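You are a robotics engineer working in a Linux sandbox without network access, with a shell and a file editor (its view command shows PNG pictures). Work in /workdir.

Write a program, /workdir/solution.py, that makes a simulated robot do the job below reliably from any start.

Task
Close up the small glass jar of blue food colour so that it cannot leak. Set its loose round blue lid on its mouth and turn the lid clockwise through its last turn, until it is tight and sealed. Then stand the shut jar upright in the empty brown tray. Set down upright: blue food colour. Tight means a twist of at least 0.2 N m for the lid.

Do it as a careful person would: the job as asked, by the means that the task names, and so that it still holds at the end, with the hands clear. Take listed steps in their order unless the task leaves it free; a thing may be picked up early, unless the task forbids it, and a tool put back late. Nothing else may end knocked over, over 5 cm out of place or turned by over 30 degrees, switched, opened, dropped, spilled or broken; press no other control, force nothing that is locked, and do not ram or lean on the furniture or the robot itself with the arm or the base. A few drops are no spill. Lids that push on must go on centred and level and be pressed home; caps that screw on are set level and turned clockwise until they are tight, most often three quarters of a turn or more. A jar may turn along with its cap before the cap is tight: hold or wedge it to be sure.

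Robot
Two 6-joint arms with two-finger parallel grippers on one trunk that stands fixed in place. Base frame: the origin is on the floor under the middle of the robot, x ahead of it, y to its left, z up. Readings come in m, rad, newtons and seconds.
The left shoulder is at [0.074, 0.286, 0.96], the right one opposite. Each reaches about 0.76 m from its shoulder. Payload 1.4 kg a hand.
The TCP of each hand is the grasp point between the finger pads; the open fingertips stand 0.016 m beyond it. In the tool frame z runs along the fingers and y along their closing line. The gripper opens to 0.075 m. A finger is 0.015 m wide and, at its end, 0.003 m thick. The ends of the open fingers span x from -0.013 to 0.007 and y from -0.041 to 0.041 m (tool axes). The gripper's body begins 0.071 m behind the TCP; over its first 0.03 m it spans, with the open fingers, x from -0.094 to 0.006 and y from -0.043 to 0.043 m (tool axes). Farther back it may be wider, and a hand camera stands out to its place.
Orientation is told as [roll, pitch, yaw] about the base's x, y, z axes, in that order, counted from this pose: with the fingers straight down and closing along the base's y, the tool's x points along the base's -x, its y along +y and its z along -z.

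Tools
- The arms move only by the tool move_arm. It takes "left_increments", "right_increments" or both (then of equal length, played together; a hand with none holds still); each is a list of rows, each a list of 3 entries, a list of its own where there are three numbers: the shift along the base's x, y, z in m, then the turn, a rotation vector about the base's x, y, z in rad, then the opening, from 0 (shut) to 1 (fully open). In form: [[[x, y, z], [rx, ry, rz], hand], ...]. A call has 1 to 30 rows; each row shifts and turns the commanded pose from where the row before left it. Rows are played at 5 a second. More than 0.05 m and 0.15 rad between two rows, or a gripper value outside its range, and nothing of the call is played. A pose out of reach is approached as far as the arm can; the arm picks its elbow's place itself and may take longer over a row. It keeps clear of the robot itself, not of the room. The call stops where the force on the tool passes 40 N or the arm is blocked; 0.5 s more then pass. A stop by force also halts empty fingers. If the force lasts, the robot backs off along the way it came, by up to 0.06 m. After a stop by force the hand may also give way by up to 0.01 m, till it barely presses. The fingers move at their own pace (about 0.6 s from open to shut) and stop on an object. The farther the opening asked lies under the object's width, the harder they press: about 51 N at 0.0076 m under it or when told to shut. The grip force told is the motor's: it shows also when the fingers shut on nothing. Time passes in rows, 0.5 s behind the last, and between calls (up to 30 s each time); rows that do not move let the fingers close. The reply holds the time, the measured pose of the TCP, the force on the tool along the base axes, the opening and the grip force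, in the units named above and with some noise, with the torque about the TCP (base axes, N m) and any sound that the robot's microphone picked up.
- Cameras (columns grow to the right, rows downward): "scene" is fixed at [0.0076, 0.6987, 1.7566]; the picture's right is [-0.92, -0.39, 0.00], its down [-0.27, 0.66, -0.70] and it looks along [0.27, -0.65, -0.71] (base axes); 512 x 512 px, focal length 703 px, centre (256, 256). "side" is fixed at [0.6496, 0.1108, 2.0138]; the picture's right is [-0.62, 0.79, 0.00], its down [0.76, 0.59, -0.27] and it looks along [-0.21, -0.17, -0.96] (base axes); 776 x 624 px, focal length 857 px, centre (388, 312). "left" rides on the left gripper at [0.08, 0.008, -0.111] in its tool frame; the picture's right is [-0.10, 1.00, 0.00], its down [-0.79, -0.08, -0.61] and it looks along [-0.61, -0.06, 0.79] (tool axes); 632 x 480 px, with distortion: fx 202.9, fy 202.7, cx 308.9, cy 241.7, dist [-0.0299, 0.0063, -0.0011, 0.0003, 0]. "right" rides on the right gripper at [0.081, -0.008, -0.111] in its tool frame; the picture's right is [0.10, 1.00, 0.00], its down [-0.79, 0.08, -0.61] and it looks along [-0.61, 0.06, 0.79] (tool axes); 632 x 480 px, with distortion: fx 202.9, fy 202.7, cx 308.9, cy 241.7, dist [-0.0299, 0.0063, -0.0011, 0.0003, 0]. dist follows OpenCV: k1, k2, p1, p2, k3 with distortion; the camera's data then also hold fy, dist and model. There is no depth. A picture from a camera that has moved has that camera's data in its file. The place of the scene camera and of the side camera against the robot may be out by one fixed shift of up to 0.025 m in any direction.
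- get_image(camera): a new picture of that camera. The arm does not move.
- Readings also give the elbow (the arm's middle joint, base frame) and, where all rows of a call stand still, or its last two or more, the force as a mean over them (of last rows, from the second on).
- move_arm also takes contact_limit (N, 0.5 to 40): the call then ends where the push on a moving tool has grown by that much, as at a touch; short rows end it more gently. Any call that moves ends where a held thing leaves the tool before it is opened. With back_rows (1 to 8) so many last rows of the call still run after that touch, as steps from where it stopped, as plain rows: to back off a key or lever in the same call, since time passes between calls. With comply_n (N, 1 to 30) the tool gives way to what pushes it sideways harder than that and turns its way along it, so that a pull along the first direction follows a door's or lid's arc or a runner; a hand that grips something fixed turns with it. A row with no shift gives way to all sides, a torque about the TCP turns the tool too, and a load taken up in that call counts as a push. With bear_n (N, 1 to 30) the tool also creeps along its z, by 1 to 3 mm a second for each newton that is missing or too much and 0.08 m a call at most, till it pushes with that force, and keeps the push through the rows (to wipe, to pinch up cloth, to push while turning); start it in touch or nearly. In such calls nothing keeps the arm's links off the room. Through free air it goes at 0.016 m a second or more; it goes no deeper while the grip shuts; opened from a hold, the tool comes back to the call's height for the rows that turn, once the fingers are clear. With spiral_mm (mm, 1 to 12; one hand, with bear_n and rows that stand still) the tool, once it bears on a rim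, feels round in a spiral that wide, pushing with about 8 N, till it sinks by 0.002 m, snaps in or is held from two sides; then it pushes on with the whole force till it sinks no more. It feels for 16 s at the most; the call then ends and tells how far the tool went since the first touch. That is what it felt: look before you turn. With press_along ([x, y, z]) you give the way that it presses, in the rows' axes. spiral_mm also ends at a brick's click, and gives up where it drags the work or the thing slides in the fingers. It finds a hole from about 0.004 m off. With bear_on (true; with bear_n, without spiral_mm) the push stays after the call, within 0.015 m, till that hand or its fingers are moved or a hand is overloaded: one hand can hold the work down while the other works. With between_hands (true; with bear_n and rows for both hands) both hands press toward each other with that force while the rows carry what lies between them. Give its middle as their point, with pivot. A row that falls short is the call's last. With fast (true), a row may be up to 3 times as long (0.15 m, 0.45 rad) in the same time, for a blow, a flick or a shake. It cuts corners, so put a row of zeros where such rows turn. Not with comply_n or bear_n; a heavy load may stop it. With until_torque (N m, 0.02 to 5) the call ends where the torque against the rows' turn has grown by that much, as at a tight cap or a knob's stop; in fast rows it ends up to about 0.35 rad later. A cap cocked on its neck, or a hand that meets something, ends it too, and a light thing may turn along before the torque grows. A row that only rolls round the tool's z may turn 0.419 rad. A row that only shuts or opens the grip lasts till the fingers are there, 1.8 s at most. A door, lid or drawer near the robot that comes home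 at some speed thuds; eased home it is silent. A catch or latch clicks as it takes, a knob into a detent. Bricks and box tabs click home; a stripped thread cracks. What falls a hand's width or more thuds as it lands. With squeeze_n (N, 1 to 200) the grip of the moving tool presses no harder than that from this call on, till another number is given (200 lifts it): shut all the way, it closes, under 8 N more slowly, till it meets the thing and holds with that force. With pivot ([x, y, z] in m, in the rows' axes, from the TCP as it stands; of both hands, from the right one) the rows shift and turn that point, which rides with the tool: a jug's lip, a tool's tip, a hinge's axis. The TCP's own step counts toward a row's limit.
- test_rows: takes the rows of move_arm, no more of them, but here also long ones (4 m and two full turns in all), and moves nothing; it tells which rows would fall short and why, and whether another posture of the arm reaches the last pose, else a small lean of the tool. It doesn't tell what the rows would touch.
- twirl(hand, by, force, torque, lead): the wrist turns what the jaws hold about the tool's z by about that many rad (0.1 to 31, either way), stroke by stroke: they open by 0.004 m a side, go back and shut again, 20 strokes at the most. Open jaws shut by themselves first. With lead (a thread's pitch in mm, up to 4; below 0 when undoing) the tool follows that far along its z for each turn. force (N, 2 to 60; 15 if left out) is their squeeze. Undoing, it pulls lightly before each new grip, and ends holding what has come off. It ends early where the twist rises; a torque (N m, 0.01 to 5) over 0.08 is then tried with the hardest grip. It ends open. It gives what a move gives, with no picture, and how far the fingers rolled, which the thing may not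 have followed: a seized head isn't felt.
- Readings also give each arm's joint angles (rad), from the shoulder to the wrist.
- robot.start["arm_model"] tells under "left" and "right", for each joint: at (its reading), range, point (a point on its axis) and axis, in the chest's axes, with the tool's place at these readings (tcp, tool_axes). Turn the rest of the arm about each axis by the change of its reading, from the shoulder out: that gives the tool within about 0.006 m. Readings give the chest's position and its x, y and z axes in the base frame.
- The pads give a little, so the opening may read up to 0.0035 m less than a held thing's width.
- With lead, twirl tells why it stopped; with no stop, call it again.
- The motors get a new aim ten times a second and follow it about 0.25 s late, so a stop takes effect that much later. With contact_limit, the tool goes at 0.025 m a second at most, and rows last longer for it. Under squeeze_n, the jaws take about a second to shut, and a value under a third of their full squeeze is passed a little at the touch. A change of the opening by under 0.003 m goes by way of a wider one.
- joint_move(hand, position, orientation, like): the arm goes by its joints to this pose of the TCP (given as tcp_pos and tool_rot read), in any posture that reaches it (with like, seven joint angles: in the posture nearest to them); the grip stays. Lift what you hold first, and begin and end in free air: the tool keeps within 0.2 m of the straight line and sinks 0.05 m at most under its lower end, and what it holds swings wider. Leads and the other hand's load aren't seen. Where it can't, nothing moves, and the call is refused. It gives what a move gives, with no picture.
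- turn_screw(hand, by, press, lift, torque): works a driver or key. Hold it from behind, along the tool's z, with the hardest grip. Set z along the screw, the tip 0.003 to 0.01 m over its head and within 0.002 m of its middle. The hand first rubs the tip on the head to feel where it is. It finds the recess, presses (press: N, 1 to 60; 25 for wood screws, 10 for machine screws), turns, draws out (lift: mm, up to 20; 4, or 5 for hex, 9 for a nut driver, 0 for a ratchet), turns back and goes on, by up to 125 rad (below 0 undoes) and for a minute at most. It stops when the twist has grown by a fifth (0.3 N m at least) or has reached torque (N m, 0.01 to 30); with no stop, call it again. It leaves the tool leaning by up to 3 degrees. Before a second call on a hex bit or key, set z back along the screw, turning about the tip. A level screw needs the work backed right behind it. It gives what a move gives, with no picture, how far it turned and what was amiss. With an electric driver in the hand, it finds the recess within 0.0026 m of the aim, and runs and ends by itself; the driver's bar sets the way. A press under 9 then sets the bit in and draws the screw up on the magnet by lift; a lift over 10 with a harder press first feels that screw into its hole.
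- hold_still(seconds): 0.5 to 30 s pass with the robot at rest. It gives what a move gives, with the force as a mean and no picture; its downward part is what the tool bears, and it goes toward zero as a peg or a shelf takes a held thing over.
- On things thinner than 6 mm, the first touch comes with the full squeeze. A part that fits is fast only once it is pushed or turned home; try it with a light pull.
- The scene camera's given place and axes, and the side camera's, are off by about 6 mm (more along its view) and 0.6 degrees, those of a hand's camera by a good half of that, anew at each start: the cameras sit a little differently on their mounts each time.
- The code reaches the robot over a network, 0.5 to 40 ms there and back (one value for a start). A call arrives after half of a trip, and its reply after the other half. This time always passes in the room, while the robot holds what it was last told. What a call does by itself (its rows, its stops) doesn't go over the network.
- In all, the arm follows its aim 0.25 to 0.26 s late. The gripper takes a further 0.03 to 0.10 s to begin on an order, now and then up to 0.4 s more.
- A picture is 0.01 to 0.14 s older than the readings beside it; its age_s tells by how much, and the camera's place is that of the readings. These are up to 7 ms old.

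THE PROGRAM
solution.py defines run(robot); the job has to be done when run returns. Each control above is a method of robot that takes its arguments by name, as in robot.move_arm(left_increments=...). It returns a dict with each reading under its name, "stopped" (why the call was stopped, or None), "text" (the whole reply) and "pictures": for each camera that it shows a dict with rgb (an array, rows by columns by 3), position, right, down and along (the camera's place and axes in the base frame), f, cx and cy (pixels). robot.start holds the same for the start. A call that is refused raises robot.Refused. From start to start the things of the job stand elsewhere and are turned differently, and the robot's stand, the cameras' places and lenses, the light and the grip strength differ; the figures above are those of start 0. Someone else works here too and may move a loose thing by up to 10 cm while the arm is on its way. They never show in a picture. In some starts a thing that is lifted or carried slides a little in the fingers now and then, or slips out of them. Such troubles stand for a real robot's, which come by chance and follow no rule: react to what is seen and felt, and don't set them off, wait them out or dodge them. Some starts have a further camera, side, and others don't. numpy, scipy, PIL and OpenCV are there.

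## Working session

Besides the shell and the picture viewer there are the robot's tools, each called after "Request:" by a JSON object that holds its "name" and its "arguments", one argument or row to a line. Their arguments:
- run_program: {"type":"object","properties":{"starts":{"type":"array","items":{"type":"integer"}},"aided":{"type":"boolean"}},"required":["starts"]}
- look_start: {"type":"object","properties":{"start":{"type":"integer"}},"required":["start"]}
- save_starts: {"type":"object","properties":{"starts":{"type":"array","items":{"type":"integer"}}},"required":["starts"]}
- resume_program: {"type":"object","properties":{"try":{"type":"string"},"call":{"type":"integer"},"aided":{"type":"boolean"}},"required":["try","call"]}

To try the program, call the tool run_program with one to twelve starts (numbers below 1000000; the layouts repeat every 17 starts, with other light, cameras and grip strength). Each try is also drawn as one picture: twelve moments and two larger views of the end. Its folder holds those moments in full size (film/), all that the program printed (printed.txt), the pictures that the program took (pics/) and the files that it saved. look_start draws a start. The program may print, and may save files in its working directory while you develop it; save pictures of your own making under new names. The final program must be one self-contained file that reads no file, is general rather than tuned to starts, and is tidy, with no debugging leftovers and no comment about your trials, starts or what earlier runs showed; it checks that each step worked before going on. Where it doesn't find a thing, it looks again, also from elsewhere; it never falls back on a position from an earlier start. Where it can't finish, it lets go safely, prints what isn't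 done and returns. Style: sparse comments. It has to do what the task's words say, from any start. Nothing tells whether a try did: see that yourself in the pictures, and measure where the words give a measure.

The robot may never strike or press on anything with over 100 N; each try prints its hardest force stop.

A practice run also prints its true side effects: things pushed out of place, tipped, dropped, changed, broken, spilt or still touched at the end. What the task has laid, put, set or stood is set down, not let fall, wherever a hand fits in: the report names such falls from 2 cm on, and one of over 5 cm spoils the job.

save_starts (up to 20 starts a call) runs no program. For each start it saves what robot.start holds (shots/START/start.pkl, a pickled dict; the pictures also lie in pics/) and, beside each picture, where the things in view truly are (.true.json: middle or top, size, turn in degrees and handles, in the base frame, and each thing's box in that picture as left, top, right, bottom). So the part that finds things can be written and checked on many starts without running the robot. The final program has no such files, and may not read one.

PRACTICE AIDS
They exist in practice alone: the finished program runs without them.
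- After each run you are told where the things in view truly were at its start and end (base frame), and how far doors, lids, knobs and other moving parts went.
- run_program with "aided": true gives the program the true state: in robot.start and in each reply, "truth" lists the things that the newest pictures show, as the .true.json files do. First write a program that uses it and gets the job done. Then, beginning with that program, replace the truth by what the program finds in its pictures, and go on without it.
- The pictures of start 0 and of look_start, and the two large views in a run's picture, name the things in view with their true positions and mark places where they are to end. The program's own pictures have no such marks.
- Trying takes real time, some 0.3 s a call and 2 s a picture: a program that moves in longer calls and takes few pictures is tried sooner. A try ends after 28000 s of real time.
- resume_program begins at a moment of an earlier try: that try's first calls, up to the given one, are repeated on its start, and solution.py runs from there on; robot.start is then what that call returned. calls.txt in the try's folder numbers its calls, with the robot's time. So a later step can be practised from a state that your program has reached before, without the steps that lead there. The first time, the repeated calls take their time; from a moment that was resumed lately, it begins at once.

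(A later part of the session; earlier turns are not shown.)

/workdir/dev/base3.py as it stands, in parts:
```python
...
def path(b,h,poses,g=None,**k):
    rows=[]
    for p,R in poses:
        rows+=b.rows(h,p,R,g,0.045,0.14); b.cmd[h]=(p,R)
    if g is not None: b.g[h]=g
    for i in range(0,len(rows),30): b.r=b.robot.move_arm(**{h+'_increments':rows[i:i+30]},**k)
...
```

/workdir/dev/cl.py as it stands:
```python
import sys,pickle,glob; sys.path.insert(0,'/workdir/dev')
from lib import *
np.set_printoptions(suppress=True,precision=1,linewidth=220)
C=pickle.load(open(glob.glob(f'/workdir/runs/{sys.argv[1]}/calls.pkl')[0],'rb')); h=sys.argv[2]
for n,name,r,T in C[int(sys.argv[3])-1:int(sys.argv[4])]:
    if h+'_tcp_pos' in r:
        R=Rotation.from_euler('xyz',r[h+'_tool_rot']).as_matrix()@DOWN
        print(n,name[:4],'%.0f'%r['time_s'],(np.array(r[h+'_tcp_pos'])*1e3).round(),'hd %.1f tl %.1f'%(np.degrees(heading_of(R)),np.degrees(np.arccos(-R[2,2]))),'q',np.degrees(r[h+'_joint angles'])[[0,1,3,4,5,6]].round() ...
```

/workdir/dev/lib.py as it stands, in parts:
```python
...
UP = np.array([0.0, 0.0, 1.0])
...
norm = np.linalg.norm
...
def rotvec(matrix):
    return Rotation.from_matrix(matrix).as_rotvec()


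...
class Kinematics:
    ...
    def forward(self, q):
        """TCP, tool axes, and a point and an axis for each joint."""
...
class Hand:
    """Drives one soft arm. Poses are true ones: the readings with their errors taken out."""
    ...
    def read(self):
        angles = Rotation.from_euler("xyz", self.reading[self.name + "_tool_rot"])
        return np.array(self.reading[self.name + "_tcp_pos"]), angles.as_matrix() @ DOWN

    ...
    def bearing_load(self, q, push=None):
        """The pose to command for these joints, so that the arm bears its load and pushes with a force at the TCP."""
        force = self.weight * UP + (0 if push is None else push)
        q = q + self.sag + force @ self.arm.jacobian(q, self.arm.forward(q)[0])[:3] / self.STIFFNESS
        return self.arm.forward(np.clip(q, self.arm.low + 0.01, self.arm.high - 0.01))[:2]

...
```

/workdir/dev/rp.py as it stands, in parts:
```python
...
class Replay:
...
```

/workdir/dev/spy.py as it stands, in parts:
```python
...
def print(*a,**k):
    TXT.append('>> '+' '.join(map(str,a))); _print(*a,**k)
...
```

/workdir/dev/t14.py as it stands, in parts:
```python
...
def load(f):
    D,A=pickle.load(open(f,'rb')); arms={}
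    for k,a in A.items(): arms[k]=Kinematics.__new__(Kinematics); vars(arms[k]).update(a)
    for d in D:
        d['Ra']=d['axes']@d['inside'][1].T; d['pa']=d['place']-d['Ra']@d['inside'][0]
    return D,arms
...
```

```bash
cd /workdir; python3 dev/s.py 023 | cut -c1-420; echo; grep -v "find \|tray mid\|confirm" runs/023_start14/notes.txt | cut -c1-170 | sed -n 14,100p
```

```text
023_start7 worth {'jar': 0.08, 'lid': 0.5} err 5.1 sight 0.68 tilt 2 
   seating (0.94 r+18/36 r+21/36 [632 -84 860.] 0.12) P capping (0 None None) shift jar (0.29 r+21/48 r+29/48 [432 -97 760.] 0.01) capping (0.45 r+77/79 l-66/36) [turned=269.54 twist=0.60] shift jar (0.90 r+28/48 r+61/48 [300 132 763.] 0.03) 
   >> DONE 316.6 323 turned 270 J [305 139 813] y-61 t0 L [305 139 857] y89 t0
023_start12 worth {'jar': 0.12, 'lid': 0.42} err 4.1 sight 0.57 tilt 3 
   seating (0.76 r+1/16 r+8/16 [ 517 -233 860.] 0.12) P capping (0 None None) shift jar (0.65 r+8/48 r+25/48 [ 445 -121 760.] 0.01) capping (0.82 r+73/84 l-67/44) [turned=273.20 twist=0.70] shift jar (0.90 r+25/48 r+57/48 [358 160 763.] 0.03) 
   >> DONE 320.9 330 turned 273 J [364 165 813] y-168 t0 L [364 165 857] y103 t0
023_start13 worth {'jar': 0.14, 'lid': 0.49} err 5.1 sight 0.68 tilt 2 
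   seating (0.95 r+18/30 r+39/30 [510 62 860.] 0.12) P capping (0 None None) shift jar (0.86 r+39/48 r+35/48 [398 -64 760.] 0.01) capping (0.50 r+83/79 l-66/36) [turned=272.66 twist=0.66] shift jar (0.90 r+34/48 r+131/48 [226 176 763.] 0.03) 
   >> DONE 330.6 338 turned 273 J [230 182 813] y27 t0 L [230 182 857] y156 t0
023_start14 worth {'jar': 0.14, 'lid': 0.23} err 2.2 sight 0.63 tilt 3 
   seating (0 None None None None) shift jar (0.80 r+0/62 r+20/62 [666 -76 760.] 0.01) SLIDE#66[ 1.  0. -6.] seating (0.70 r+24/47 r+20/47 [670 -74 860.] 0.12) P capping (0 None None) shift jar (0.32 r+20/48 r+22/48 [ 523 -114 760.] 0.01) capping (0.22 r+70/84 l-51/52) shift jar (0.43 r+22/48 r+22/48 [ 523 -114 760.] 0.01) capping (0.37 r+70/84 l-62/60) 
   >>    STOP 285 stopped in row 2 (left hand): the arm was blocked; the commanded pose is now the measured one | J [ 524 -112  810] y139 t0 L [ 524 -112
   
   >> Looking again, as the left arm stopped short (stopped in row 2 (left hand): the arm was blocked; the commanded pose is now the measured one).
   capping (0.42 r+70/84 l-62/60) 
   >>    STOP 341 stopped in row 2 (left hand): the arm was blocked; the commanded pose is now the measured one | J [ 525 -113  810] y139 t0 L [ 525 -113
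   
   >> Looking again, as the left arm stopped short (stopped in row 2 (left hand): the arm was blocked; the commanded pose is now the measured one).
   capping (0.40 r+70/84 l-62/60) 
   >>    STOP 397 stopped in row 2 (left hand): the arm was blocked; the commanded pose is now the measured one | J [ 526 -114  810] y139 t0 L [ 526 -114
   
   >> Looking again, as the left arm stopped short (stopped in row 2 (left hand): the arm was blocked; the commanded pose is now the measured one).
   capping (0.44 r+70/84 l-62/60) 
   >>    STOP 457 stopped in row 2 (left hand): the arm was blocked; the commanded pose is now the measured one | J [ 525 -113  810] y139 t0 L [ 525 -114
   
   >> Looking again, as the left arm stopped short (stopped in row 2 (left hand): the arm was blocked; the commanded pose is now the measured one).
   capping (0.42 r+70/84 l-62/60) 
   >>    STOP 513 stopped in row 3 (left hand): the arm was blocked; the commanded pose is now the measured one | J [ 526 -113  810] y139 t0 L [ 526 -113
   
   >> Looking again, as the left arm stopped short (stopped in row 3 (left hand): the arm was blocked; the commanded pose is now the measured one).
   capping (0.29 r+70/84 l-62/60) shift jar (0.46 r+22/48 r+22/48 [ 523 -114 760.] 0.01) capping (0.32 r+70/84 l-61/60) [turned=234.74 twist=0.72] shift jar (0.90 r+21/48 r+43/48 [448 62 763.] 0.03) 
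   >> DONE 784.7 780 turned 235 J [453  69 813] y162 t0 L [453  69 857] y65 t0
023_start15 worth {'jar': 0.19, 'lid': 0.28} err 4.1 sight 0.63 tilt 3 
   seating (0 None None None None) shift jar (0.73 l-22/56 l-1/56 [521 -45 760.] 0.01) seating (0.78 r+70/42 r+28/42 [525 -49 860.] 0.12) P P P capping (0.70 r+76/84 l-57/44) [turned=271.25 twist=0.81] shift jar (0.90 r+28/48 r+50/48 [430 146 763.] 0.03) 
   >> DONE 357.8 376 turned 271 J [432 151 813] y-160 t0 L [432 151 857] y21 t0
023_start16 worth {'jar': 0.2, 'lid': 0.41} err 3.2 sight 0.74 tilt 3 
   seating (1.00 r+9/30 r+17/30 [ 464 -176 860.] 0.12) P capping (0.16 r+65/79 l-70/52) shift jar (0.67 r+17/48 r+19/48 [ 479 -158 760.] 0.01) capping (0.58 r+67/84 l-67/52) [turned=271.57 twist=0.75] shift jar (0.90 r+19/48 r+64/48 [290 166 763.] 0.03) 
   >> DONE 318.5 325 turned 272 J [292 172 813] y19 t0 L [292 172 857] y95 t0
023_start18 worth {'jar': 0.2, 'lid': 0.41} err 2.2 sight 0.71 tilt 2 
   seating (0.94 r+22/36 r+42/36 [466 71 860.] 0.12) P P capping (0 None None) shift jar (0.83 r+42/48 r+43/48 [426 37 760.] 0.01) capping (0.50 r+91/79 l-55/36) [turned=281.77 twist=0.69] shift jar (0.90 l-34/48 l-59/48 [336 244 763.] 0.03) 
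   >> DONE 340.4 359 turned 282 J [339 242 813] y-72 t0 L [339 242 857] y26 t0
023_start19 worth {'jar': 0.13, 'lid': 0.5} err 3.6 sight 0.66 tilt 2 
   seating (0.64 r+66/51 r+25/51 [589 -48 860.] 0.12) P capping (0 None None) shift jar (0.72 r+25/48 r+32/48 [506 -26 760.] 0.01) capping (0.81 r+80/84 l-56/36) [turned=273.99 twist=0.66] shift jar (0.90 r+32/48 r+51/48 [420 142 763.] 0.03) 
   >> DONE 320.3 318 turned 274 J [421 146 813] y-114 t0 L [421 146 857] y27 t0
023_start20 worth {'jar': 0.16, 'lid': 0.4} err 2.2 sight 0.57 tilt 3 
   seating (0.94 r+54/36 r+23/36 [579 -84 860.] 0.12) P capping (0 None None) shift jar (0.73 r+23/48 r+25/48 [ 453 -114 760.] 0.01) SLIDE#98[  4.   1. -17.] 
   >> Looking again, as the jar has slipped in the fingers.
   aside place=[526 -99 760.] capping (0 None None) shift jar (0.77 r+23/48 r+25/48 [ 453 -114 760.] 0.01) capping (0.82 r+74/84 l-66/44) [turned=271.63 twist=0.77] shift jar (0.90 r+25/48 r+51/48 [390 112 763.] 0.03) 
   >> DONE 352.4 369 turned 272 J [391 115 813] y157 t0 L [391 115 857] y43 t0
023_start21 worth {'jar': 0.17, 'lid': 0.42} err 5.8 sight 0.69 tilt 2 
   seating (0.22 r+69/51 r+15/51 [ 552 -167 860.] 0.12) shift jar (0.75 r+15/48 r+25/48 [ 451 -116 760.] 0.01) seating (1.00 r+9/30 r+25/30 [ 457 -114 860.] 0.12) P capping (0.81 r+73/84 l-66/44) [turned=280.59 twist=0.64] shift jar (0.90 r+25/48 r+57/48 [320 108 763.] 0.03) 
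   >> DONE 334.8 343 turned 281 J [323 116 813] y-58 t0 L [323 116 857] y86 t0

140 #138 probe depth=[-1.   0.4 -0.5] | J [670 -75 810] y138 t0 L [670 -75 869] y-48 t2
141 #139 probe depth=[-0.5 -0.3 -3.5] | J [670 -75 810] y138 t0 L [670 -75 866] y-48 t2
141 #140 probe depth=[-0.4 -0.9 -7.2] | J [670 -75 810] y138 t0 L [669 -75 862] y-48 t2
148 #148 lid_on t=[670.2 -74.1 848. ] ax[-0.5  0.5] f1.00 like=1.00 | J [670 -75 810] y138 t0 L [670 -75 857] y-49 t0
155 #152 capping c=(0 None None) | J [670 -75 810] y138 t0 L [670 -75 857] y-49 t0
155 #152 shift jar m=(0.32 r+20/48 r+22/48 [ 523. -114.  760.] 0.01) | J [670 -75 810] y138 t0 L [670 -75 857] y-49 t0
172 #169 took jar gap=42.40 foot=[671. -73. 760.] | J [670 -75 810] y138 t0 L [670 -75 858] y-49 t0
177 #176 sight t=[667.1 -75.2 766.8] ax[0.8 0.4] f0.72 was=[668. -75. 767.] gap=42.40 | J [668 -75 817] y138 t1 L [669 -75 864] y-49 t1
183 #183 sight t=[605.3 -92.6 764.8] ax[1.1 0.5] f0.65 was=[605. -93. 765.] gap=42.40 | J [606 -92 815] y139 t1 L [607 -92 862] y-48 t1
188 #189 sight t=[ 531.1 -109.7  771.4] ax[ 0.4 -0.2] f0.65 was=[ 532. -110.  771.] gap=42.40 | J [ 532 -109  821] y139 t0 L [ 533 -109  868] y-47 t0
190 #192 sight t=[ 523.1 -113.6  771.3] ax[ 0.2 -0.2] f0.70 was=[ 523. -114.  771.] gap=42.40 | J [ 523 -113  821] y139 t0 L [ 523 -113  868] y-47 t0
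195 #199 down foot=[ 528. -111.  760.] | J [ 528 -111  810] y139 t1 L [ 527 -112  858] y-47 t1
205 #209 capping c=(0.22 r+70/84 l-51/52) | J [ 529 -111  810] y139 t0 L [ 529 -111  857] y-48 t0
205 #209 shift jar m=(0.43 r+22/48 r+22/48 [ 523. -114.  760.] 0.01) | J [ 529 -111  810] y139 t0 L [ 529 -111  857] y-48 t0
221 #226 took jar gap=42.40 foot=[ 529. -111.  760.] | J [ 529 -111  810] y139 t0 L [ 529 -111  858] y-48 t0
225 #231 sight t=[ 529.5 -112.6  767.1] ax[0.5 0.1] f0.64 was=[ 530. -113.  767.] gap=42.40 | J [ 527 -111  819] y139 t1 L [ 527 -111  866] y-48 t1
227 #234 sight t=[ 521.9 -116.1  769. ] ax[0.7 0.2] f0.67 was=[ 522. -116.  770.] gap=42.40 | J [ 518 -115  821] y139 t1 L [ 519 -115  868] y-48 t1
232 #241 down foot=[ 527. -114.  757.] | J [ 523 -113  810] y139 t1 L [ 522 -113  858] y-48 t1
242 #251 capping c=(0.37 r+70/84 l-62/60) | J [ 524 -112  810] y139 t0 L [ 524 -112  857] y-48 t0
261 #269 took jar gap=42.10 foot=[ 525. -113.  760.] | J [ 524 -113  810] y139 t0 L [ 524 -113  858] y-48 t0
266 #273 lid_on t=[ 522.8 -110.3  849.3] ax[0.8 1. ] f0.92 like=1.00 | J [ 524 -113  810] y139 t0 L [ 524 -113  858] y-48 t0
267 #275 sweep a=l-30/60 b=l-94/60 | J [ 524 -113  810] y139 t0 L [ 524 -113  858] y-48 t0
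277 #283 took lid gap=38.10 foot=[ 523. -109.  847.] | J [ 524 -112  810] y139 t0 L [ 524 -112  858] y-48 t0
>>    STOP 285 stopped in row 2 (left hand): the arm was blocked; the commanded pose is now the measured one | J [ 524 -112  810] y139 t0 L [ 524 -112  858] y-55 t0
>> Looking again, as the left arm stopped short (stopped in row 2 (left hand): the arm was blocked; the commanded pose is now the measured one).
293 #302 lid_on t=[ 525.9 -113.5  848.2] ax[-0.2  0.9] f0.78 like=1.00 | J [ 524 -112  810] y139 t0 L [ 524 -112  857] y-56 t0
305 #306 capping c=(0.42 r+70/84 l-62/60) | J [ 524 -112  810] y139 t0 L [ 524 -112  857] y-56 t0
324 #326 took jar gap=42.10 foot=[ 526. -113.  760.] | J [ 525 -113  810] y139 t0 L [ 525 -113  857] y-56 t0
330 #330 lid_on t=[ 525.2 -112.3  849.2] ax[0.1 1.3] f0.92 like=1.00 | J [ 525 -113  810] y139 t0 L [ 525 -113  857] y-56 t0
331 #332 sweep a=l-30/60 b=l-94/60 | J [ 525 -113  810] y139 t0 L [ 525 -113  857] y-56 t0
338 #338 took lid gap=37.80 foot=[ 525. -112.  848.] | J [ 525 -113  810] y140 t0 L [ 525 -113  857] y-56 t0
>>    STOP 341 stopped in row 2 (left hand): the arm was blocked; the commanded pose is now the measured one | J [ 525 -113  810] y139 t0 L [ 525 -113  858] y-71 t0
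>> Looking again, as the left arm stopped short (stopped in row 2 (left hand): the arm was blocked; the commanded pose is now the measured one).
356 #358 lid_on t=[ 526.  -112.6  848.6] ax[-0.4  1. ] f0.84 like=1.00 | J [ 525 -113  810] y139 t0 L [ 525 -113  857] y-71 t0
368 #362 capping c=(0.40 r+70/84 l-62/60) | J [ 525 -113  810] y139 t0 L [ 525 -113  857] y-71 t0
386 #380 took jar gap=41.80 foot=[ 526. -113.  760.] | J [ 525 -113  810] y139 t0 L [ 525 -113  857] y-71 t0
392 #384 lid_on t=[ 524.3 -111.9  849.1] ax[1.1 1.3] f0.97 like=1.00 | J [ 525 -113  810] y139 t0 L [ 525 -113  857] y-71 t0
393 #386 sweep a=l-30/60 b=l-94/60 | J [ 525 -113  810] y139 t0 L [ 525 -113  857] y-71 t0
401 #392 took lid gap=38.30 foot=[ 524. -112.  847.] | J [ 525 -113  810] y139 t0 L [ 525 -113  857] y-71 t0
>>    STOP 397 stopped in row 2 (left hand): the arm was blocked; the commanded pose is now the measured one | J [ 526 -114  810] y139 t0 L [ 526 -114  857] y-102 t0
>> Looking again, as the left arm stopped short (stopped in row 2 (left hand): the arm was blocked; the commanded pose is now the measured one).
420 #414 lid_on t=[ 526.4 -114.7  848.1] ax[0.1 1.4] f0.74 like=1.00 | J [ 525 -113  810] y139 t0 L [ 525 -113  857] y-102 t0
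432 #418 capping c=(0.44 r+70/84 l-62/60) | J [ 525 -113  810] y139 t0 L [ 525 -113  857] y-102 t0
450 #436 took jar gap=42.10 foot=[ 526. -113.  760.] | J [ 525 -113  810] y139 t0 L [ 525 -113  857] y-102 t0
455 #440 lid_on t=[ 523.2 -110.4  849.7] ax[0.8 0.3] f0.87 like=1.00 | J [ 525 -113  810] y139 t0 L [ 525 -113  857] y-102 t0
456 #442 sweep a=l-30/60 b=l-94/60 | J [ 525 -113  810] y139 t0 L [ 525 -113  857] y-102 t0
469 #454 took lid gap=38.10 foot=[ 523. -110.  847.] | J [ 525 -113  810] y140 t0 L [ 525 -113  857] y-102 t0
>>    STOP 457 stopped in row 2 (left hand): the arm was blocked; the commanded pose is now the measured one | J [ 525 -113  810] y139 t0 L [ 525 -114  857] y-117 t0
>> Looking again, as the left arm stopped short (stopped in row 2 (left hand): the arm was blocked; the commanded pose is now the measured one).
487 #474 lid_on t=[ 526.  -113.5  848.2] ax[-0.4  0.9] f0.74 like=1.00 | J [ 525 -113  810] y139 t0 L [ 525 -113  857] y-117 t0
499 #478 capping c=(0.42 r+70/84 l-62/60) | J [ 525 -113  810] y139 t0 L [ 525 -113  857] y-117 t0
517 #496 took jar gap=42.10 foot=[ 526. -113.  760.] | J [ 525 -113  810] y139 t0 L [ 525 -113  857] y-117 t0
522 #500 lid_on t=[ 522.1 -108.3  849.5] ax[1.5 0. ] f0.87 like=1.00 | J [ 525 -113  810] y139 t0 L [ 525 -113  857] y-117 t0
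523 #502 sweep a=l-30/60 b=l-94/60 | J [ 525 -113  810] y139 t0 L [ 525 -113  857] y-117 t0
534 #512 took lid gap=38.10 foot=[ 522. -109.  848.] | J [ 525 -113  810] y140 t0 L [ 525 -113  857] y-117 t0
>>    STOP 513 stopped in row 3 (left hand): the arm was blocked; the commanded pose is now the measured one | J [ 526 -113  810] y139 t0 L [ 526 -113  857] y-117 t0
>> Looking again, as the left arm stopped short (stopped in row 3 (left hand): the arm was blocked; the commanded pose is now the measured one).
550 #530 lid_on t=[ 526.7 -114.4  847.6] ax[-1.3  0.2] f0.86 like=1.00 | J [ 526 -113  810] y139 t0 L [ 526 -113  857] y-117 t0
562 #534 capping c=(0.29 r+70/84 l-62/60) | J [ 526 -113  810] y139 t0 L [ 526 -113  857] y-117 t0
562 #534 shift jar m=(0.46 r+22/48 r+22/48 [ 523. -114.  760.] 0.01) | J [ 526 -113  810] y139 t0 L [ 526 -113  857] y-117 t0
579 #551 took jar gap=42.40 foot=[ 526. -114.  760.] | J [ 526 -114  810] y139 t1 L [ 526 -115  857] y-117 t1
584 #558 sight t=[ 525.9 -115.4  772.1] ax[0.3 0.8] f0.63 was=[ 526. -114.  772.] gap=42.40 | J [ 526 -115  822] y139 t1 L [ 527 -115  868] y-117 t1
586 #561 sight t=[ 524.2 -113.6  770.5] ax[0.4 0.9] f0.67 was=[ 524. -114.  770.] gap=42.40 | J [ 524 -113  820] y140 t1 L [ 524 -113  867] y-117 t1
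591 #567 down foot=[ 528. -112.  759.] | J [ 528 -111  810] y139 t1 L [ 528 -111  857] y-117 t1
601 #577 capping c=(0.32 r+70/84 l-61/60) | J [ 528 -110  810] y139 t0 L [ 528 -110  857] y-117 t0
621 #597 took jar gap=42.10 foot=[ 529. -111.  760.] | J [ 529 -110  810] y139 t0 L [ 529 -110  857] y-117 t0
626 #601 lid_on t=[ 529.2 -111.1  848. ] ax[0.4 1.8] f0.97 like=1.00 | J [ 529 -110  810] y139 t0 L [ 529 -110  857] y-117 t0
627 #603 sweep a=l-29/60 b=l-93/60 | J [ 529 -110  810] y139 t0 L [ 529 -110  857] y-117 t0
638 #613 took lid gap=38.30 foot=[ 529. -112.  848.] | J [ 529 -111  810] y139 t0 L [ 528 -111  857] y-117 t0
647 #622 turn turned=99.85 twist=0.11 T=0.11 | J [ 529 -111  810] y140 t1 L [ 528 -112  856] y180 t1
658 #633 took lid gap=37.80 foot=[ 529. -112.  848.] | J [ 534 -115  810] y138 t1 L [ 533 -115  856] y177 t1
666 #642 turn turned=163.12 twist=0.12 T=0.14 | J [ 533 -115  811] y139 t2 L [ 531 -116  856] y114 t2
678 #654 took lid gap=38.30 foot=[ 529. -112.  848.] | J [ 534 -115  810] y138 t1 L [ 534 -116  856] y113 t1
687 #664 turn turned=221.16 twist=0.36 T=0.43 | J [ 533 -115  811] y139 t3 L [ 531 -116  855] y55 t3
688 #665 turn turned=225.19 twist=0.30 T=0.36 | J [ 533 -115  811] y139 t3 L [ 531 -116  855] y51 t3
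699 #677 took lid gap=37.80 foot=[ 528. -113.  848.] | J [ 535 -117  810] y138 t2 L [ 534 -118  855] y50 t2
701 #679 turn turned=231.54 twist=0.39 T=0.46 | J [ 535 -117  810] y138 t1 L [ 535 -118  855] y44 t2
702 #680 turn turned=234.74 twist=0.72 T=0.72 | J [ 536 -117  810] y138 t1 L [ 535 -118  855] y41 t1
723 #697 shift jar m=(0.90 r+21/48 r+43/48 [448.  62. 763.] 0.03) | J [ 535 -115  810] y138 t0 L [ 535 -115  854] y42 t0
738 #714 took jar gap=42.70 foot=[ 535. -114.  760.] | J [ 535 -115  810] y138 t0 L [ 535 -115  855] y42 t0
742 #719 sight t=[ 536.7 -114.5  790.9] ax[0.  0.2] f0.69 was=[ 535. -115.  792.] gap=42.70 | J [ 535 -115  842] y138 t0 L [ 535 -115  886] y42 t0
744 #722 sight t=[ 534.7 -114.7  792.5] ax[0.2 0.3] f0.69 was=[ 535. -115.  792.] gap=42.70 | J [ 533 -115  843] y138 t0 L [ 533 -115  888] y42 t0
746 #727 sight t=[ 528.9 -103.3  792.6] ax[-0.3  0.6] f0.69 was=[ 529. -104.  793.] gap=42.70 | J [ 527 -104  844] y140 t1 L [ 527 -103  888] y43 t1
748 #730 sight t=[523.1 -90.1 793.3] ax[-0.3  0.5] f0.72 was=[523. -90. 793.] gap=42.70 | J [521 -90 844] y142 t1 L [521 -90 889] y45 t1
750 #733 sight t=[514.9 -80.2 791.7] ax[0.2 0.9] f0.67 was=[515. -80. 792.] gap=42.70 | J [514 -81 843] y143 t1 L [514 -80 887] y46 t1
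752 #736 sight t=[510.7 -68.8 792.9] ax[-0.1  0.8] f0.66 was=[511. -69. 793.] gap=42.70 | J [510 -69 844] y144 t1 L [510 -68 888] y48 t1
754 #739 sight t=[504.8 -57.3 793.1] ax[-0.3  0.6] f0.67 was=[505. -57. 794.] gap=42.70 | J [504 -57 845] y146 t1 L [504 -57 889] y49 t1
```

```bash
cd /workdir; python3 dev/cl.py 023_start14 left 275 290 lid; echo; python3 dev/cl.py 023_start14 left 388 398 lid; echo; python3 dev/cl.py 023_start14 left 610 645 jar; python3 - <<'E'
import pickle
C=pickle.load(open('/workdir/runs/023_start14/calls.pkl','rb'))
for n in(285,397): print({k:v for k,v in C[n-1][2].items()})
E
```

```text
276 move 269 [ 528. -102.  848.] hd -62.6 tl 56.7 q [ 36.  51.  78.  -2.  68. -15.] gap 55.9 F [-8.  7.  2.] l[ 524 -113  858]y-48 t0
277 move 270 [ 528. -103.  849.] hd -62.6 tl 56.8 q [ 36.  51.  78.  -2.  68. -15.] gap 55.9 F [-5.  4.  1.] l[ 524 -113  858]y-48 t0
278 move 272 [ 531. -105.  850.] hd -30.7 tl 57.0 q [ 43.  50.  81.  -6. 102.   5.] gap 55.9 F [-8.  8.  2.] l[ 524 -112  858]y-48 t0
279 move 273 [ 531. -103.  849.] hd -30.7 tl 56.9 q [ 43.  50.  81.  -7. 102.   5.] gap 55.9 F [ 5. -4. -2.] l[ 524 -113  858]y-48 t0
280 move 274 [ 529. -102.  847.] hd -30.7 tl 56.3 q [ 43.  50.  81.  -6. 102.   5.] gap 55.9 F [ 1. -0. -1.] l[ 524 -112  858]y-48 t0
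281 move 274 [ 530. -101.  847.] hd -30.6 tl 56.3 q [ 43.  50.  81.  -6. 102.   5.] gap 55.9 F [-4.  3.  1.] l[ 524 -112  858]y-48 t0
282 move 276 [ 530. -102.  847.] hd -30.8 tl 56.3 q [ 43.  50.  81.  -6. 102.   5.] gap 38.1 F [-2.  2. -0.] l[ 524 -112  858]y-48 t0
283 move 277 [ 530. -102.  847.] hd -30.8 tl 56.3 q [ 43.  50.  81.  -6. 102.   5.] gap 38.1 F [-1.  1.  1.] l[ 524 -112  858]y-48 t0
284 move 278 [ 527. -102.  845.] hd -30.8 tl 56.2 q [ 44.  50.  82.  -6. 102.   5.] gap 38.1 F [ 3. -3.  7.] l[ 524 -112  858]y-47 t0
285 move 279 [ 530. -101.  846.] hd -37.9 tl 56.7 q [42. 49. 83. -8. 94.  1.] gap 38.1 F [ 0. -0. -1.] l[ 524 -112  858]y-55 t0
286 hold 280 [ 530. -101.  846.] hd -37.9 tl 56.7 q [42. 49. 83. -8. 94.  1.] gap 38.1 F [ 1.  0. -1.] l[ 524 -112  858]y-55 t0
287 hold 281 [ 530. -101.  846.] hd -37.9 tl 56.7 q [42. 49. 83. -8. 94.  1.] gap 38.1 F [ 0. -0. -0.] l[ 524 -112  858]y-55 t0
288 move 282 [ 530. -101.  846.] hd -37.9 tl 56.7 q [42. 49. 83. -8. 94.  1.] gap 38.1 F [ 0. -0.  0.] l[ 524 -112  858]y-55 t0
289 move 283 [ 530. -101.  847.] hd -37.9 tl 56.8 q [41. 49. 83. -8. 94.  1.] gap 46.2 F [ 1. -1.  1.] l[ 524 -112  857]y-56 t0
290 move 284 [ 530. -101.  846.] hd -37.9 tl 56.7 q [41. 49. 83. -8. 94.  1.] gap 75.1 F [ 1. -2.  0.] l[ 524 -112  857]y-56 t0

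388 move 395 [ 529. -104.  849.] hd -62.6 tl 56.1 q [ 36.  51.  76.  -1.  68. -16.] gap 55.9 F [-5.  4.  1.] l[ 525 -113  857]y-71 t0
389 move 398 [ 528. -104.  848.] hd -30.7 tl 56.4 q [ 43.  50.  81.  -6. 102.   6.] gap 55.9 F [-3.  4.  1.] l[ 525 -113  857]y-71 t0
390 move 399 [ 530. -103.  850.] hd -30.7 tl 56.4 q [ 43.  49.  81.  -6. 102.   6.] gap 55.9 F [ 0. -1. -0.] l[ 525 -113  857]y-71 t0
391 move 400 [ 529. -104.  850.] hd -30.6 tl 56.4 q [ 43.  50.  81.  -6. 102.   6.] gap 38.3 F [-0.  0.  1.] l[ 525 -113  857]y-71 t0
392 move 401 [ 529. -104.  850.] hd -30.6 tl 56.4 q [ 43.  50.  81.  -6. 102.   6.] gap 38.3 F [0. 0. 0.] l[ 525 -113  857]y-71 t0
393 move 402 [ 528. -103.  847.] hd -30.9 tl 55.7 q [ 43.  50.  80.  -5. 102.   5.] gap 38.3 F [-5.  5. 10.] l[ 525 -113  857]y-71 t0
394 move 403 [ 530. -101.  847.] hd -37.5 tl 55.7 q [42. 49. 81. -6. 94.  1.] gap 38.3 F [ 0. -2.  8.] l[ 525 -113  857]y-77 t0
395 move 404 [ 531. -101.  846.] hd -45.7 tl 55.5 q [39. 49. 81. -6. 85. -4.] gap 38.3 F [-4.  2.  8.] l[ 525 -113  857]y-86 t0
396 move 405 [ 532. -101.  846.] hd -53.6 tl 55.4 q [ 37.  50.  79.  -4.  77. -10.] gap 38.3 F [-8.  6.  9.] l[ 525 -113  857]y-94 t0
397 move 406 [ 533. -103.  850.] hd -62.0 tl 56.4 q [ 36.  52.  76.  -1.  68. -15.] gap 38.3 F [ 2. -2.  0.] l[ 526 -114  857]y-102 t0
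398 hold 407 [ 533. -103.  850.] hd -62.0 tl 56.3 q [ 36.  52.  76.  -1.  68. -15.] gap 38.3 F [ 0. -1. -1.] l[ 526 -114  857]y-102 t0

610 move 636 [ 533. -104.  848.] hd -30.1 tl 56.3 q [ 43.  50.  79.  -5. 102.   6.] gap 55.9 F [-5.  6. -1.] j[ 529 -110  810]y139 t0
611 move 636 [ 532. -104.  847.] hd -30.0 tl 56.2 q [ 43.  50.  79.  -5. 102.   6.] gap 55.9 F [-1.  1.  0.] j[ 529 -110  810]y139 t0
612 move 638 [ 533. -103.  847.] hd -29.7 tl 56.2 q [ 43.  50.  79.  -5. 102.   6.] gap 38.3 F [0. 0. 1.] j[ 529 -111  810]y139 t0
613 move 638 [ 533. -103.  847.] hd -29.7 tl 56.2 q [ 43.  50.  79.  -5. 102.   6.] gap 38.3 F [-0.  1. -0.] j[ 529 -111  810]y139 t0
614 move 640 [ 532. -103.  845.] hd -29.9 tl 55.4 q [ 43.  51.  78.  -4. 102.   6.] gap 38.3 F [-5.  6.  9.] j[ 529 -111  810]y139 t1
615 move 640 [ 534. -101.  845.] hd -36.9 tl 55.4 q [41. 50. 80. -5. 94.  1.] gap 38.3 F [-2.  2. 10.] j[ 529 -111  810]y139 t1
616 move 641 [ 536. -100.  844.] hd -44.8 tl 55.3 q [39. 50. 80. -5. 86. -4.] gap 38.3 F [-7.  5.  9.] j[ 529 -111  810]y139 t1
617 move 642 [ 535. -101.  845.] hd -52.9 tl 55.3 q [37. 51. 78. -3. 77. -9.] gap 38.3 F [-6.  5. 10.] j[ 529 -111  810]y139 t1
618 move 643 [ 536. -101.  845.] hd -60.9 tl 55.5 q [ 36.  53.  75.   0.  69. -14.] gap 38.3 F [-9.  5.  9.] j[ 529 -111  810]y139 t1
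619 move 644 [ 536. -102.  846.] hd -69.1 tl 55.8 q [ 34.  55.  69.   6.  61. -21.] gap 38.3 F [-4.  3. 10.] j[ 529 -111  810]y139 t1
620 move 645 [ 537. -101.  847.] hd -76.8 tl 56.3 q [ 32.  58.  63.  13.  54. -28.] gap 38.3 F [-3.  1.  9.] j[ 529 -111  810]y139 t1
621 move 646 [ 538. -101.  848.] hd -85.0 tl 56.7 q [ 31.  63.  51.  25.  47. -36.] gap 38.3 F [-8.  4. 10.] j[ 529 -111  810]y140 t1
622 move 647 [528. -97. 831.] hd -93.1 tl 55.3 q [ 30.  74.  32.  44.  41. -46.] gap 38.3 F [-3.  0.  8.] j[ 529 -111  810]y140 t1
623 move 648 [ 538. -103.  852.] hd -93.4 tl 57.6 q [ 31.  70.  36.  39.  41. -46.] gap 38.3 F [ 8. -4.  2.] j[ 527 -110  811]y141 t2
624 move 648 [534. -96. 842.] hd -93.3 tl 55.0 q [ 31.  71.  36.  41.  43. -48.] gap 56.4 F [ 0. -1.  2.] j[ 528 -110  810]y140 t1
625 move 651 [519. -91. 827.] hd -30.2 tl 51.4 q [ 43.  50.  81.  -1. 102.   6.] gap 56.2 F [-9. 10.  1.] j[ 538 -122  810]y137 t1
626 move 652 [ 537. -106.  853.] hd -30.0 tl 57.6 q [ 43.  50.  79.  -6. 102.   6.] gap 56.4 F [ 2. -1. -1.] j[ 534 -115  810]y138 t1
627 move 652 [ 536. -105.  851.] hd -30.0 tl 57.3 q [ 43.  50.  79.  -6. 102.   6.] gap 56.4 F [ 1. -2. -0.] j[ 534 -115  810]y138 t1
628 move 653 [ 536. -105.  850.] hd -30.1 tl 57.0 q [ 43.  50.  79.  -5. 102.   6.] gap 56.4 F [-1.  0. -0.] j[ 534 -115  810]y138 t1
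629 move 654 [ 535. -105.  851.] hd -30.0 tl 57.1 q [ 43.  50.  79.  -6. 102.   6.] gap 56.4 F [ 4. -4. -1.] j[ 534 -115  810]y138 t1
630 move 655 [ 535. -104.  849.] hd -30.1 tl 56.6 q [ 43.  50.  79.  -5. 102.   6.] gap 56.4 F [-0.  2.  1.] j[ 534 -115  810]y138 t1
631 move 655 [ 537. -105.  852.] hd -29.8 tl 57.0 q [ 43.  50.  78.  -5. 102.   6.] gap 56.4 F [-4.  4.  0.] j[ 534 -115  810]y138 t1
632 move 657 [ 537. -106.  853.] hd -29.8 tl 57.2 q [ 43.  50.  78.  -5. 102.   6.] gap 37.8 F [-2.  0. -0.] j[ 534 -115  810]y138 t1
633 move 658 [ 537. -106.  853.] hd -29.8 tl 57.2 q [ 43.  50.  78.  -5. 102.   6.] gap 37.8 F [-2.  1.  1.] j[ 534 -115  810]y138 t1
634 move 659 [ 535. -105.  851.] hd -29.9 tl 56.7 q [ 43.  50.  79.  -5. 102.   6.] gap 37.8 F [-2.  2. 10.] j[ 534 -115  810]y138 t1
635 move 660 [ 537. -104.  850.] hd -36.9 tl 56.5 q [41. 50. 80. -6. 95.  1.] gap 37.8 F [ 1. -1.  9.] j[ 534 -115  810]y138 t1
636 move 660 [ 538. -103.  850.] hd -45.0 tl 56.3 q [39. 50. 79. -6. 86. -4.] gap 37.8 F [-4.  4.  9.] j[ 534 -115  810]y138 t1
637 move 661 [ 538. -103.  850.] hd -52.9 tl 56.4 q [37. 51. 78. -4. 77. -9.] gap 37.8 F [-6.  4. 11.] j[ 534 -115  810]y138 t1
638 move 662 [ 539. -104.  851.] hd -61.4 tl 56.3 q [ 36.  53.  74.   0.  69. -15.] gap 37.8 F [-5.  3. 10.] j[ 534 -115  810]y138 t1
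639 move 663 [ 540. -104.  851.] hd -68.9 tl 56.6 q [ 34.  55.  69.   5.  61. -21.] gap 37.8 F [-7.  5. 10.] j[ 534 -115  810]y138 t1
640 move 664 [ 541. -103.  852.] hd -76.8 tl 57.1 q [ 32.  58.  62.  12.  54. -27.] gap 37.8 F [-8.  5. 10.] j[ 534 -115  810]y138 t1
641 move 665 [ 542. -102.  853.] hd -84.9 tl 57.3 q [ 31.  63.  51.  24.  47. -36.] gap 37.8 F [-2.  2. 10.] j[ 533 -115  810]y139 t2
642 move 666 [532. -98. 838.] hd -93.2 tl 55.9 q [ 30.  73.  32.  43.  41. -46.] gap 37.8 F [-2.  2.  8.] j[ 533 -115  811]y139 t2
643 move 667 [ 541. -105.  857.] hd -93.2 tl 58.3 q [ 30.  70.  37.  37.  41. -46.] gap 37.8 F [ 8. -4.  1.] j[ 532 -114  811]y140 t4
644 move 668 [539. -99. 848.] hd -93.0 tl 55.7 q [ 31.  70.  37.  39.  43. -47.] gap 55.6 F [ 1. -1.  1.] j[ 531 -113  810]y140 t2
645 move 670 [ 532. -102.  844.] hd -30.2 tl 55.2 q [ 43.  51.  79.  -4. 102.   6.] gap 55.6 F [-4.  6.  1.] j[ 535 -116  810]y138 t1
{'stopped': 'stopped in row 2 (left hand): the arm was blocked; the commanded pose is now the measured one', 'time_s': 279.2, 'left_tcp_pos': [0.5301, -0.1014, 0.8465], 'left_tool_rot': [0.059, -0.988, -0.71], 'left_ft_force': [0.2, -0.1, -0.7], 'left_ft_torque': [-0.04, -0.03, 0.04], 'left_finger_gap': 0.0381, 'left_grasp_force': 51.9, 'left_joint angles': [0.726, 0.855, 0.0, 1.442, -0.143, 1.642, 0.009], 'left_elbow': [0.2241, 0.155, 1.133], 'right_tcp_pos': [0.5195, -0.1143, 0.7948], 'right_tool_rot': [-0.29, -1.473, 1.482], 'right_ft_force': [-0.6, -0.6, -0.7], 'right_ft_torque': [-0.08, -0.15, -0.07], 'right_finger_gap': 0.0421, 'right_grasp_force': 51.1, 'right_joint angles': [0.091, 0.984, 0.0, 2.04, -1.25, 0.478, -0.211], 'right_elbow': [0.2988, -0.2779, 1.1059], "left joints allow a turn about the tool's z of": [2.094, -2.094], 'chest position': [0.0001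, 0.0001, 0.96], 'chest axes': [[1.0, 0.0, 0.0], [0.0, 1.0, 0.0], [0.0, 0.0, 1.0]], 'stops so far': 1, 'stopped in row 2 (left hand)': 'the arm was blocked; the commanded pose is now the measured one'}
{'stopped': 'stopped in row 2 (left hand): the arm was blocked; the commanded pose is now the measured one', 'time_s': 406.3, 'left_tcp_pos': [0.5331, -0.1029, 0.8496], 'left_tool_rot': [-0.014, -0.984, -1.07], 'left_ft_force': [1.5, -1.6, 0.3], 'left_ft_torque': [-0.1, -0.03, -0.07], 'left_finger_gap': 0.0383, 'left_grasp_force': 52.2, 'left_joint angles': [0.623, 0.901, 0.0, 1.323, -0.014, 1.189, -0.262], 'left_elbow': [0.2441, 0.1681, 1.124], 'right_tcp_pos': [0.5203, -0.1149, 0.7947], 'right_tool_rot': [-0.277, -1.477, 1.464], 'right_ft_force': [0.1, 0.4, -0.4], 'right_ft_torque': [-0.05, -0.15, -0.07], 'right_finger_gap': 0.0418, 'right_grasp_force': 52.6, 'right_joint angles': [0.089, 0.991, 0.0, 2.04, -1.265, 0.482, -0.199], 'right_elbow': [0.3002, -0.279, 1.1049], "left joints allow a turn about the tool's z of": [1.745, -2.269], 'chest position': [0.0001, 0.0001, 0.96], 'chest axes': [[1.0, 0.0, 0.0], [0.0, 1.0, 0.0], [0.0, 0.0, 1.0]], 'stops so far': 3, 'stopped in row 2 (left hand)': 'the arm was blocked; the commanded pose is now the measured one'}
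```

View /workdir/runs/023_start14/film.png

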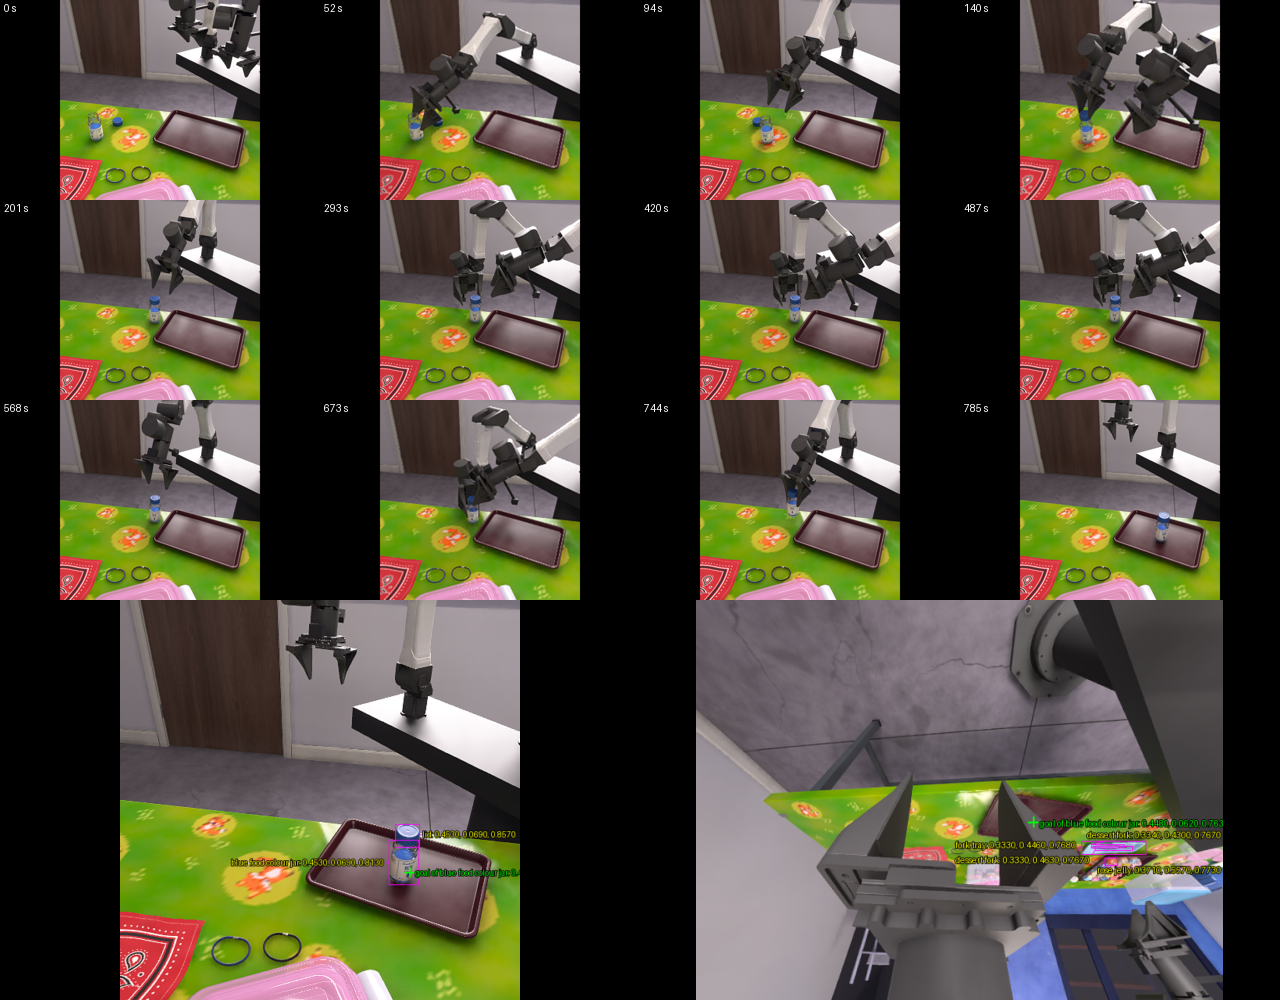

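```bash
cd /workdir; cat > dev/t18.py <<'E'
from rp import *
from lib import *
import re
np.set_printoptions(suppress=True,precision=1,linewidth=200)
for d in sorted(glob.glob('/workdir/runs/023*')):
    R=Replay(os.path.basename(d)); rd=dict(R.start); h=Hand(R,'left',rd); out=[]; stops=[]; el=[]
    for n,nm,r,T in R.C:
        if nm=='move_arm':
            rd.update(r)
            if 0.036<h.gap<0.0395 and h.read()[0][2]>0.83:
                q=h.q; p=h.arm.forward(q)[0]; c=h.bearing_load(q,-8*UP); o=(norm(c[0]-p)*1e3,np.degrees(norm(rotvec(c[1]@h.read()[1].T))))
                (stops if r['stopped'] else out).append(o); el.append(np.degrees(q[2]))
    if out: print(os.path.basename(d),'offset for 8 N',np.min(out,0),np.max(out,0),'stops',np.array(stops)[:,0] if stops else '','elbow min %.0f'%min(el))
E
OMP_NUM_THREADS=1 python3 dev/t18.py; for s in 18 21; do grep "turn \|took lid\|probe\|lid_on" runs/023_start$s/notes.txt | cut -c1-150; done
```

```text
023_start12 offset for 8 N [54.1  8.9] [69.  11.6] stops  elbow min 39
023_start13 offset for 8 N [45.1  7.9] [57.1 10.2] stops  elbow min 68
023_start14 offset for 8 N [61.2  9.7] [87.1 13.9] stops [85.7 86.  81.2 85.  83.8] elbow min 18
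023_start15 offset for 8 N [55.9  9.2] [70.9 11.8] stops  elbow min 38
023_start16 offset for 8 N [63.5 10.3] [83.1 13.5] stops  elbow min 21
023_start18 offset for 8 N [39.6  7.2] [51.1  9.4] stops  elbow min 82
023_start19 offset for 8 N [47.   7.7] [58.1  9.8] stops  elbow min 37
023_start20 offset for 8 N [52.2  8.6] [67.5 11.3] stops  elbow min 38
023_start21 offset for 8 N [53.8  8.9] [70.  11.8] stops  elbow min 39
023_start7 offset for 8 N [46.8  7.7] [58.   9.9] stops  elbow min 44
29 #22 lid_on t=[465.8  69.9 842.1] ax[-4.8  8.1] f0.64 like=0.00 | J [465  71 810] y-33 t0 L [622 -71 769] y-45 t0
56 #44 took lid gap=37.80 foot=[624. -71. 760.] | J [465  71 810] y-33 t0 L [622 -70 769] y-45 t0
81 #74 probe depth=[-1.3 -0.6  0.9] | J [465  71 810] y-33 t0 L [464  69 870] y-25 t1
82 #75 probe depth=[-2.  -1.2 -0.1] | J [465  71 810] y-33 t0 L [464  69 869] y-25 t1
82 #76 probe depth=[-1.  -0.4 -0.2] | J [465  72 810] y-33 t0 L [465  70 869] y-25 t1
83 #77 probe depth=[-0.2  0.2 -0.2] | J [465  72 810] y-33 t1 L [466  71 869] y-25 t1
84 #78 probe depth=[-0.1  1.3  0. ] | J [465  72 810] y-33 t1 L [466  71 869] y-25 t1
85 #79 probe depth=[ 0.4  2.2 -0.4] | J [465  73 810] y-33 t1 L [466  72 869] y-25 t1
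96 #94 probe depth=[-0.8  0.6  2.8] | J [465  71 810] y-33 t0 L [465  71 872] y-24 t0
96 #95 probe depth=[-714.  261. -234.] | J [465  71 810] y-33 t0 L [465  71 869] y-24 t1
97 #96 probe depth=[-0.8 -0.3 -3. ] | J [465  71 810] y-33 t0 L [464  71 866] y-24 t1
98 #97 probe depth=[-1.1 -0.2 -5.9] | J [465  71 810] y-33 t0 L [464  70 864] y-24 t1
104 #105 lid_on t=[466.   71.5 848.3] ax[0.7 1.1] f0.97 like=1.00 | J [465  71 810] y-33 t0 L [465  71 857] y-24 t0
176 #180 lid_on t=[430.2  43.7 849.8] ax[-0.3  1. ] f1.00 like=1.00 | J [430  42 810] y-33 t0 L [430  42 857] y-24 t0
187 #190 took lid gap=37.80 foot=[430.  44. 847.] | J [430  42 810] y-33 t0 L [430  41 858] y-24 t0
196 #199 turn turned=63.07 twist=0.09 T=0.12 | J [430  41 810] y-33 t1 L [430  41 857] y-87 t1
206 #208 took lid gap=38.20 foot=[430.  43. 848.] | J [430  41 810] y-33 t1 L [430  41 857] y-87 t1
215 #217 turn turned=125.89 twist=0.07 T=0.07 | J [430  41 810] y-33 t1 L [429  41 856] y-150 t1
222 #223 took lid gap=37.80 foot=[430.  43. 848.] | J [430  41 810] y-33 t1 L [429  41 856] y-150 t0
231 #232 turn turned=189.08 twist=0.03 T=0.13 | J [430  41 810] y-33 t1 L [430  40 856] y146 t1
238 #238 took lid gap=38.20 foot=[430.  43. 847.] | J [430  41 810] y-33 t1 L [430  41 856] y146 t1
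246 #247 turn turned=252.18 twist=0.15 T=0.22 | J [430  41 810] y-33 t1 L [430  41 855] y83 t1
253 #253 took lid gap=37.80 foot=[430.  43. 848.] | J [430  41 810] y-33 t0 L [430  41 855] y83 t0
257 #257 turn turned=261.67 twist=0.35 T=0.42 | J [430  41 810] y-34 t0 L [430  41 855] y74 t0
258 #258 turn turned=265.37 twist=0.36 T=0.46 | J [430  41 810] y-34 t0 L [430  41 855] y70 t0
259 #259 turn turned=269.31 twist=0.35 T=0.43 | J [430  41 810] y-34 t0 L [430  41 855] y66 t0
260 #260 turn turned=272.32 twist=0.52 T=0.57 | J [431  42 810] y-35 t0 L [431  41 855] y63 t1
261 #261 turn turned=274.68 twist=0.39 T=0.50 | J [431  42 810] y-37 t0 L [432  42 855] y61 t0
263 #263 turn turned=281.77 twist=0.69 T=0.73 | J [433  43 810] y-44 t0 L [433  42 855] y54 t0
29 #22 lid_on t=[ 549.7 -158.7  844. ] ax[2.1 0.5] f0.49 like=0.00 | J [ 552 -165  810] y-92 t0 L [ 622 -212  769] y-45 t0
96 #87 took lid gap=37.80 foot=[ 622. -215.  760.] | J [ 458 -113  810] y-82 t0 L [ 622 -212  769] y-45 t0
121 #118 probe depth=[1.2 0.3 3.9] | J [ 458 -113  810] y-82 t0 L [ 458 -113  874] y-28 t2
122 #119 probe depth=[ 726. -114. -203.] | J [ 458 -113  810] y-82 t0 L [ 458 -113  870] y-28 t2
123 #120 probe depth=[-0.  -0.6 -3.4] | J [ 458 -113  810] y-82 t0 L [ 457 -113  867] y-28 t2
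124 #121 probe depth=[-0.3 -0.4 -5.2] | J [ 458 -113  810] y-82 t0 L [ 457 -113  865] y-28 t2
130 #129 lid_on t=[ 457.9 -114.   848. ] ax[ 0.7 -0. ] f0.96 like=1.00 | J [ 458 -113  810] y-82 t0 L [ 458 -113  857] y-28 t0
161 #156 lid_on t=[ 456.7 -113.3  848.7] ax[0.6 1.3] f0.97 like=1.00 | J [ 457 -113  810] y-82 t0 L [ 457 -113  857] y-28 t0
175 #170 took lid gap=37.80 foot=[ 457. -113.  848.] | J [ 457 -113  810] y-82 t0 L [ 457 -113  858] y-28 t0
183 #179 turn turned=63.58 twist=0.11 T=0.13 | J [ 457 -113  810] y-83 t0 L [ 457 -113  857] y-92 t0
191 #185 took lid gap=37.80 foot=[ 458. -112.  847.] | J [ 457 -113  810] y-83 t0 L [ 457 -113  857] y-92 t0
200 #194 turn turned=127.08 twist=0.12 T=0.14 | J [ 457 -113  810] y-83 t0 L [ 457 -113  856] y-156 t0
209 #201 took lid gap=38.10 foot=[ 457. -113.  847.] | J [ 457 -113  810] y-83 t0 L [ 457 -113  856] y-156 t0
217 #210 turn turned=190.78 twist=0.08 T=0.15 | J [ 457 -113  810] y-83 t1 L [ 457 -114  855] y140 t1
229 #222 took lid gap=37.80 foot=[ 457. -113.  847.] | J [ 457 -114  810] y-83 t1 L [ 457 -114  856] y142 t1
238 #232 turn turned=254.17 twist=0.20 T=0.25 | J [ 457 -114  810] y-83 t1 L [ 457 -114  855] y78 t1
246 #238 took lid gap=38.10 foot=[ 457. -113.  847.] | J [ 457 -114  810] y-83 t1 L [ 457 -114  855] y78 t1
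248 #241 turn turned=260.75 twist=0.33 T=0.38 | J [ 458 -114  810] y-83 t1 L [ 458 -114  855] y72 t1
249 #242 turn turned=264.44 twist=0.33 T=0.42 | J [ 458 -114  810] y-83 t1 L [ 458 -114  855] y68 t1
250 #243 turn turned=268.22 twist=0.37 T=0.45 | J [ 458 -114  810] y-83 t1 L [ 458 -114  855] y64 t1
251 #244 turn turned=272.01 twist=0.40 T=0.48 | J [ 458 -114  810] y-83 t1 L [ 458 -114  855] y61 t1
252 #245 turn turned=275.39 twist=0.44 T=0.55 | J [ 459 -113  810] y-86 t1 L [ 459 -114  855] y57 t1
253 #246 turn turned=277.17 twist=0.36 T=0.48 | J [ 459 -113  810] y-88 t1 L [ 460 -114  855] y56 t1
254 #247 turn turned=280.59 twist=0.64 T=0.75 | J [ 460 -113  810] y-92 t1 L [ 460 -113  855] y52 t1
```

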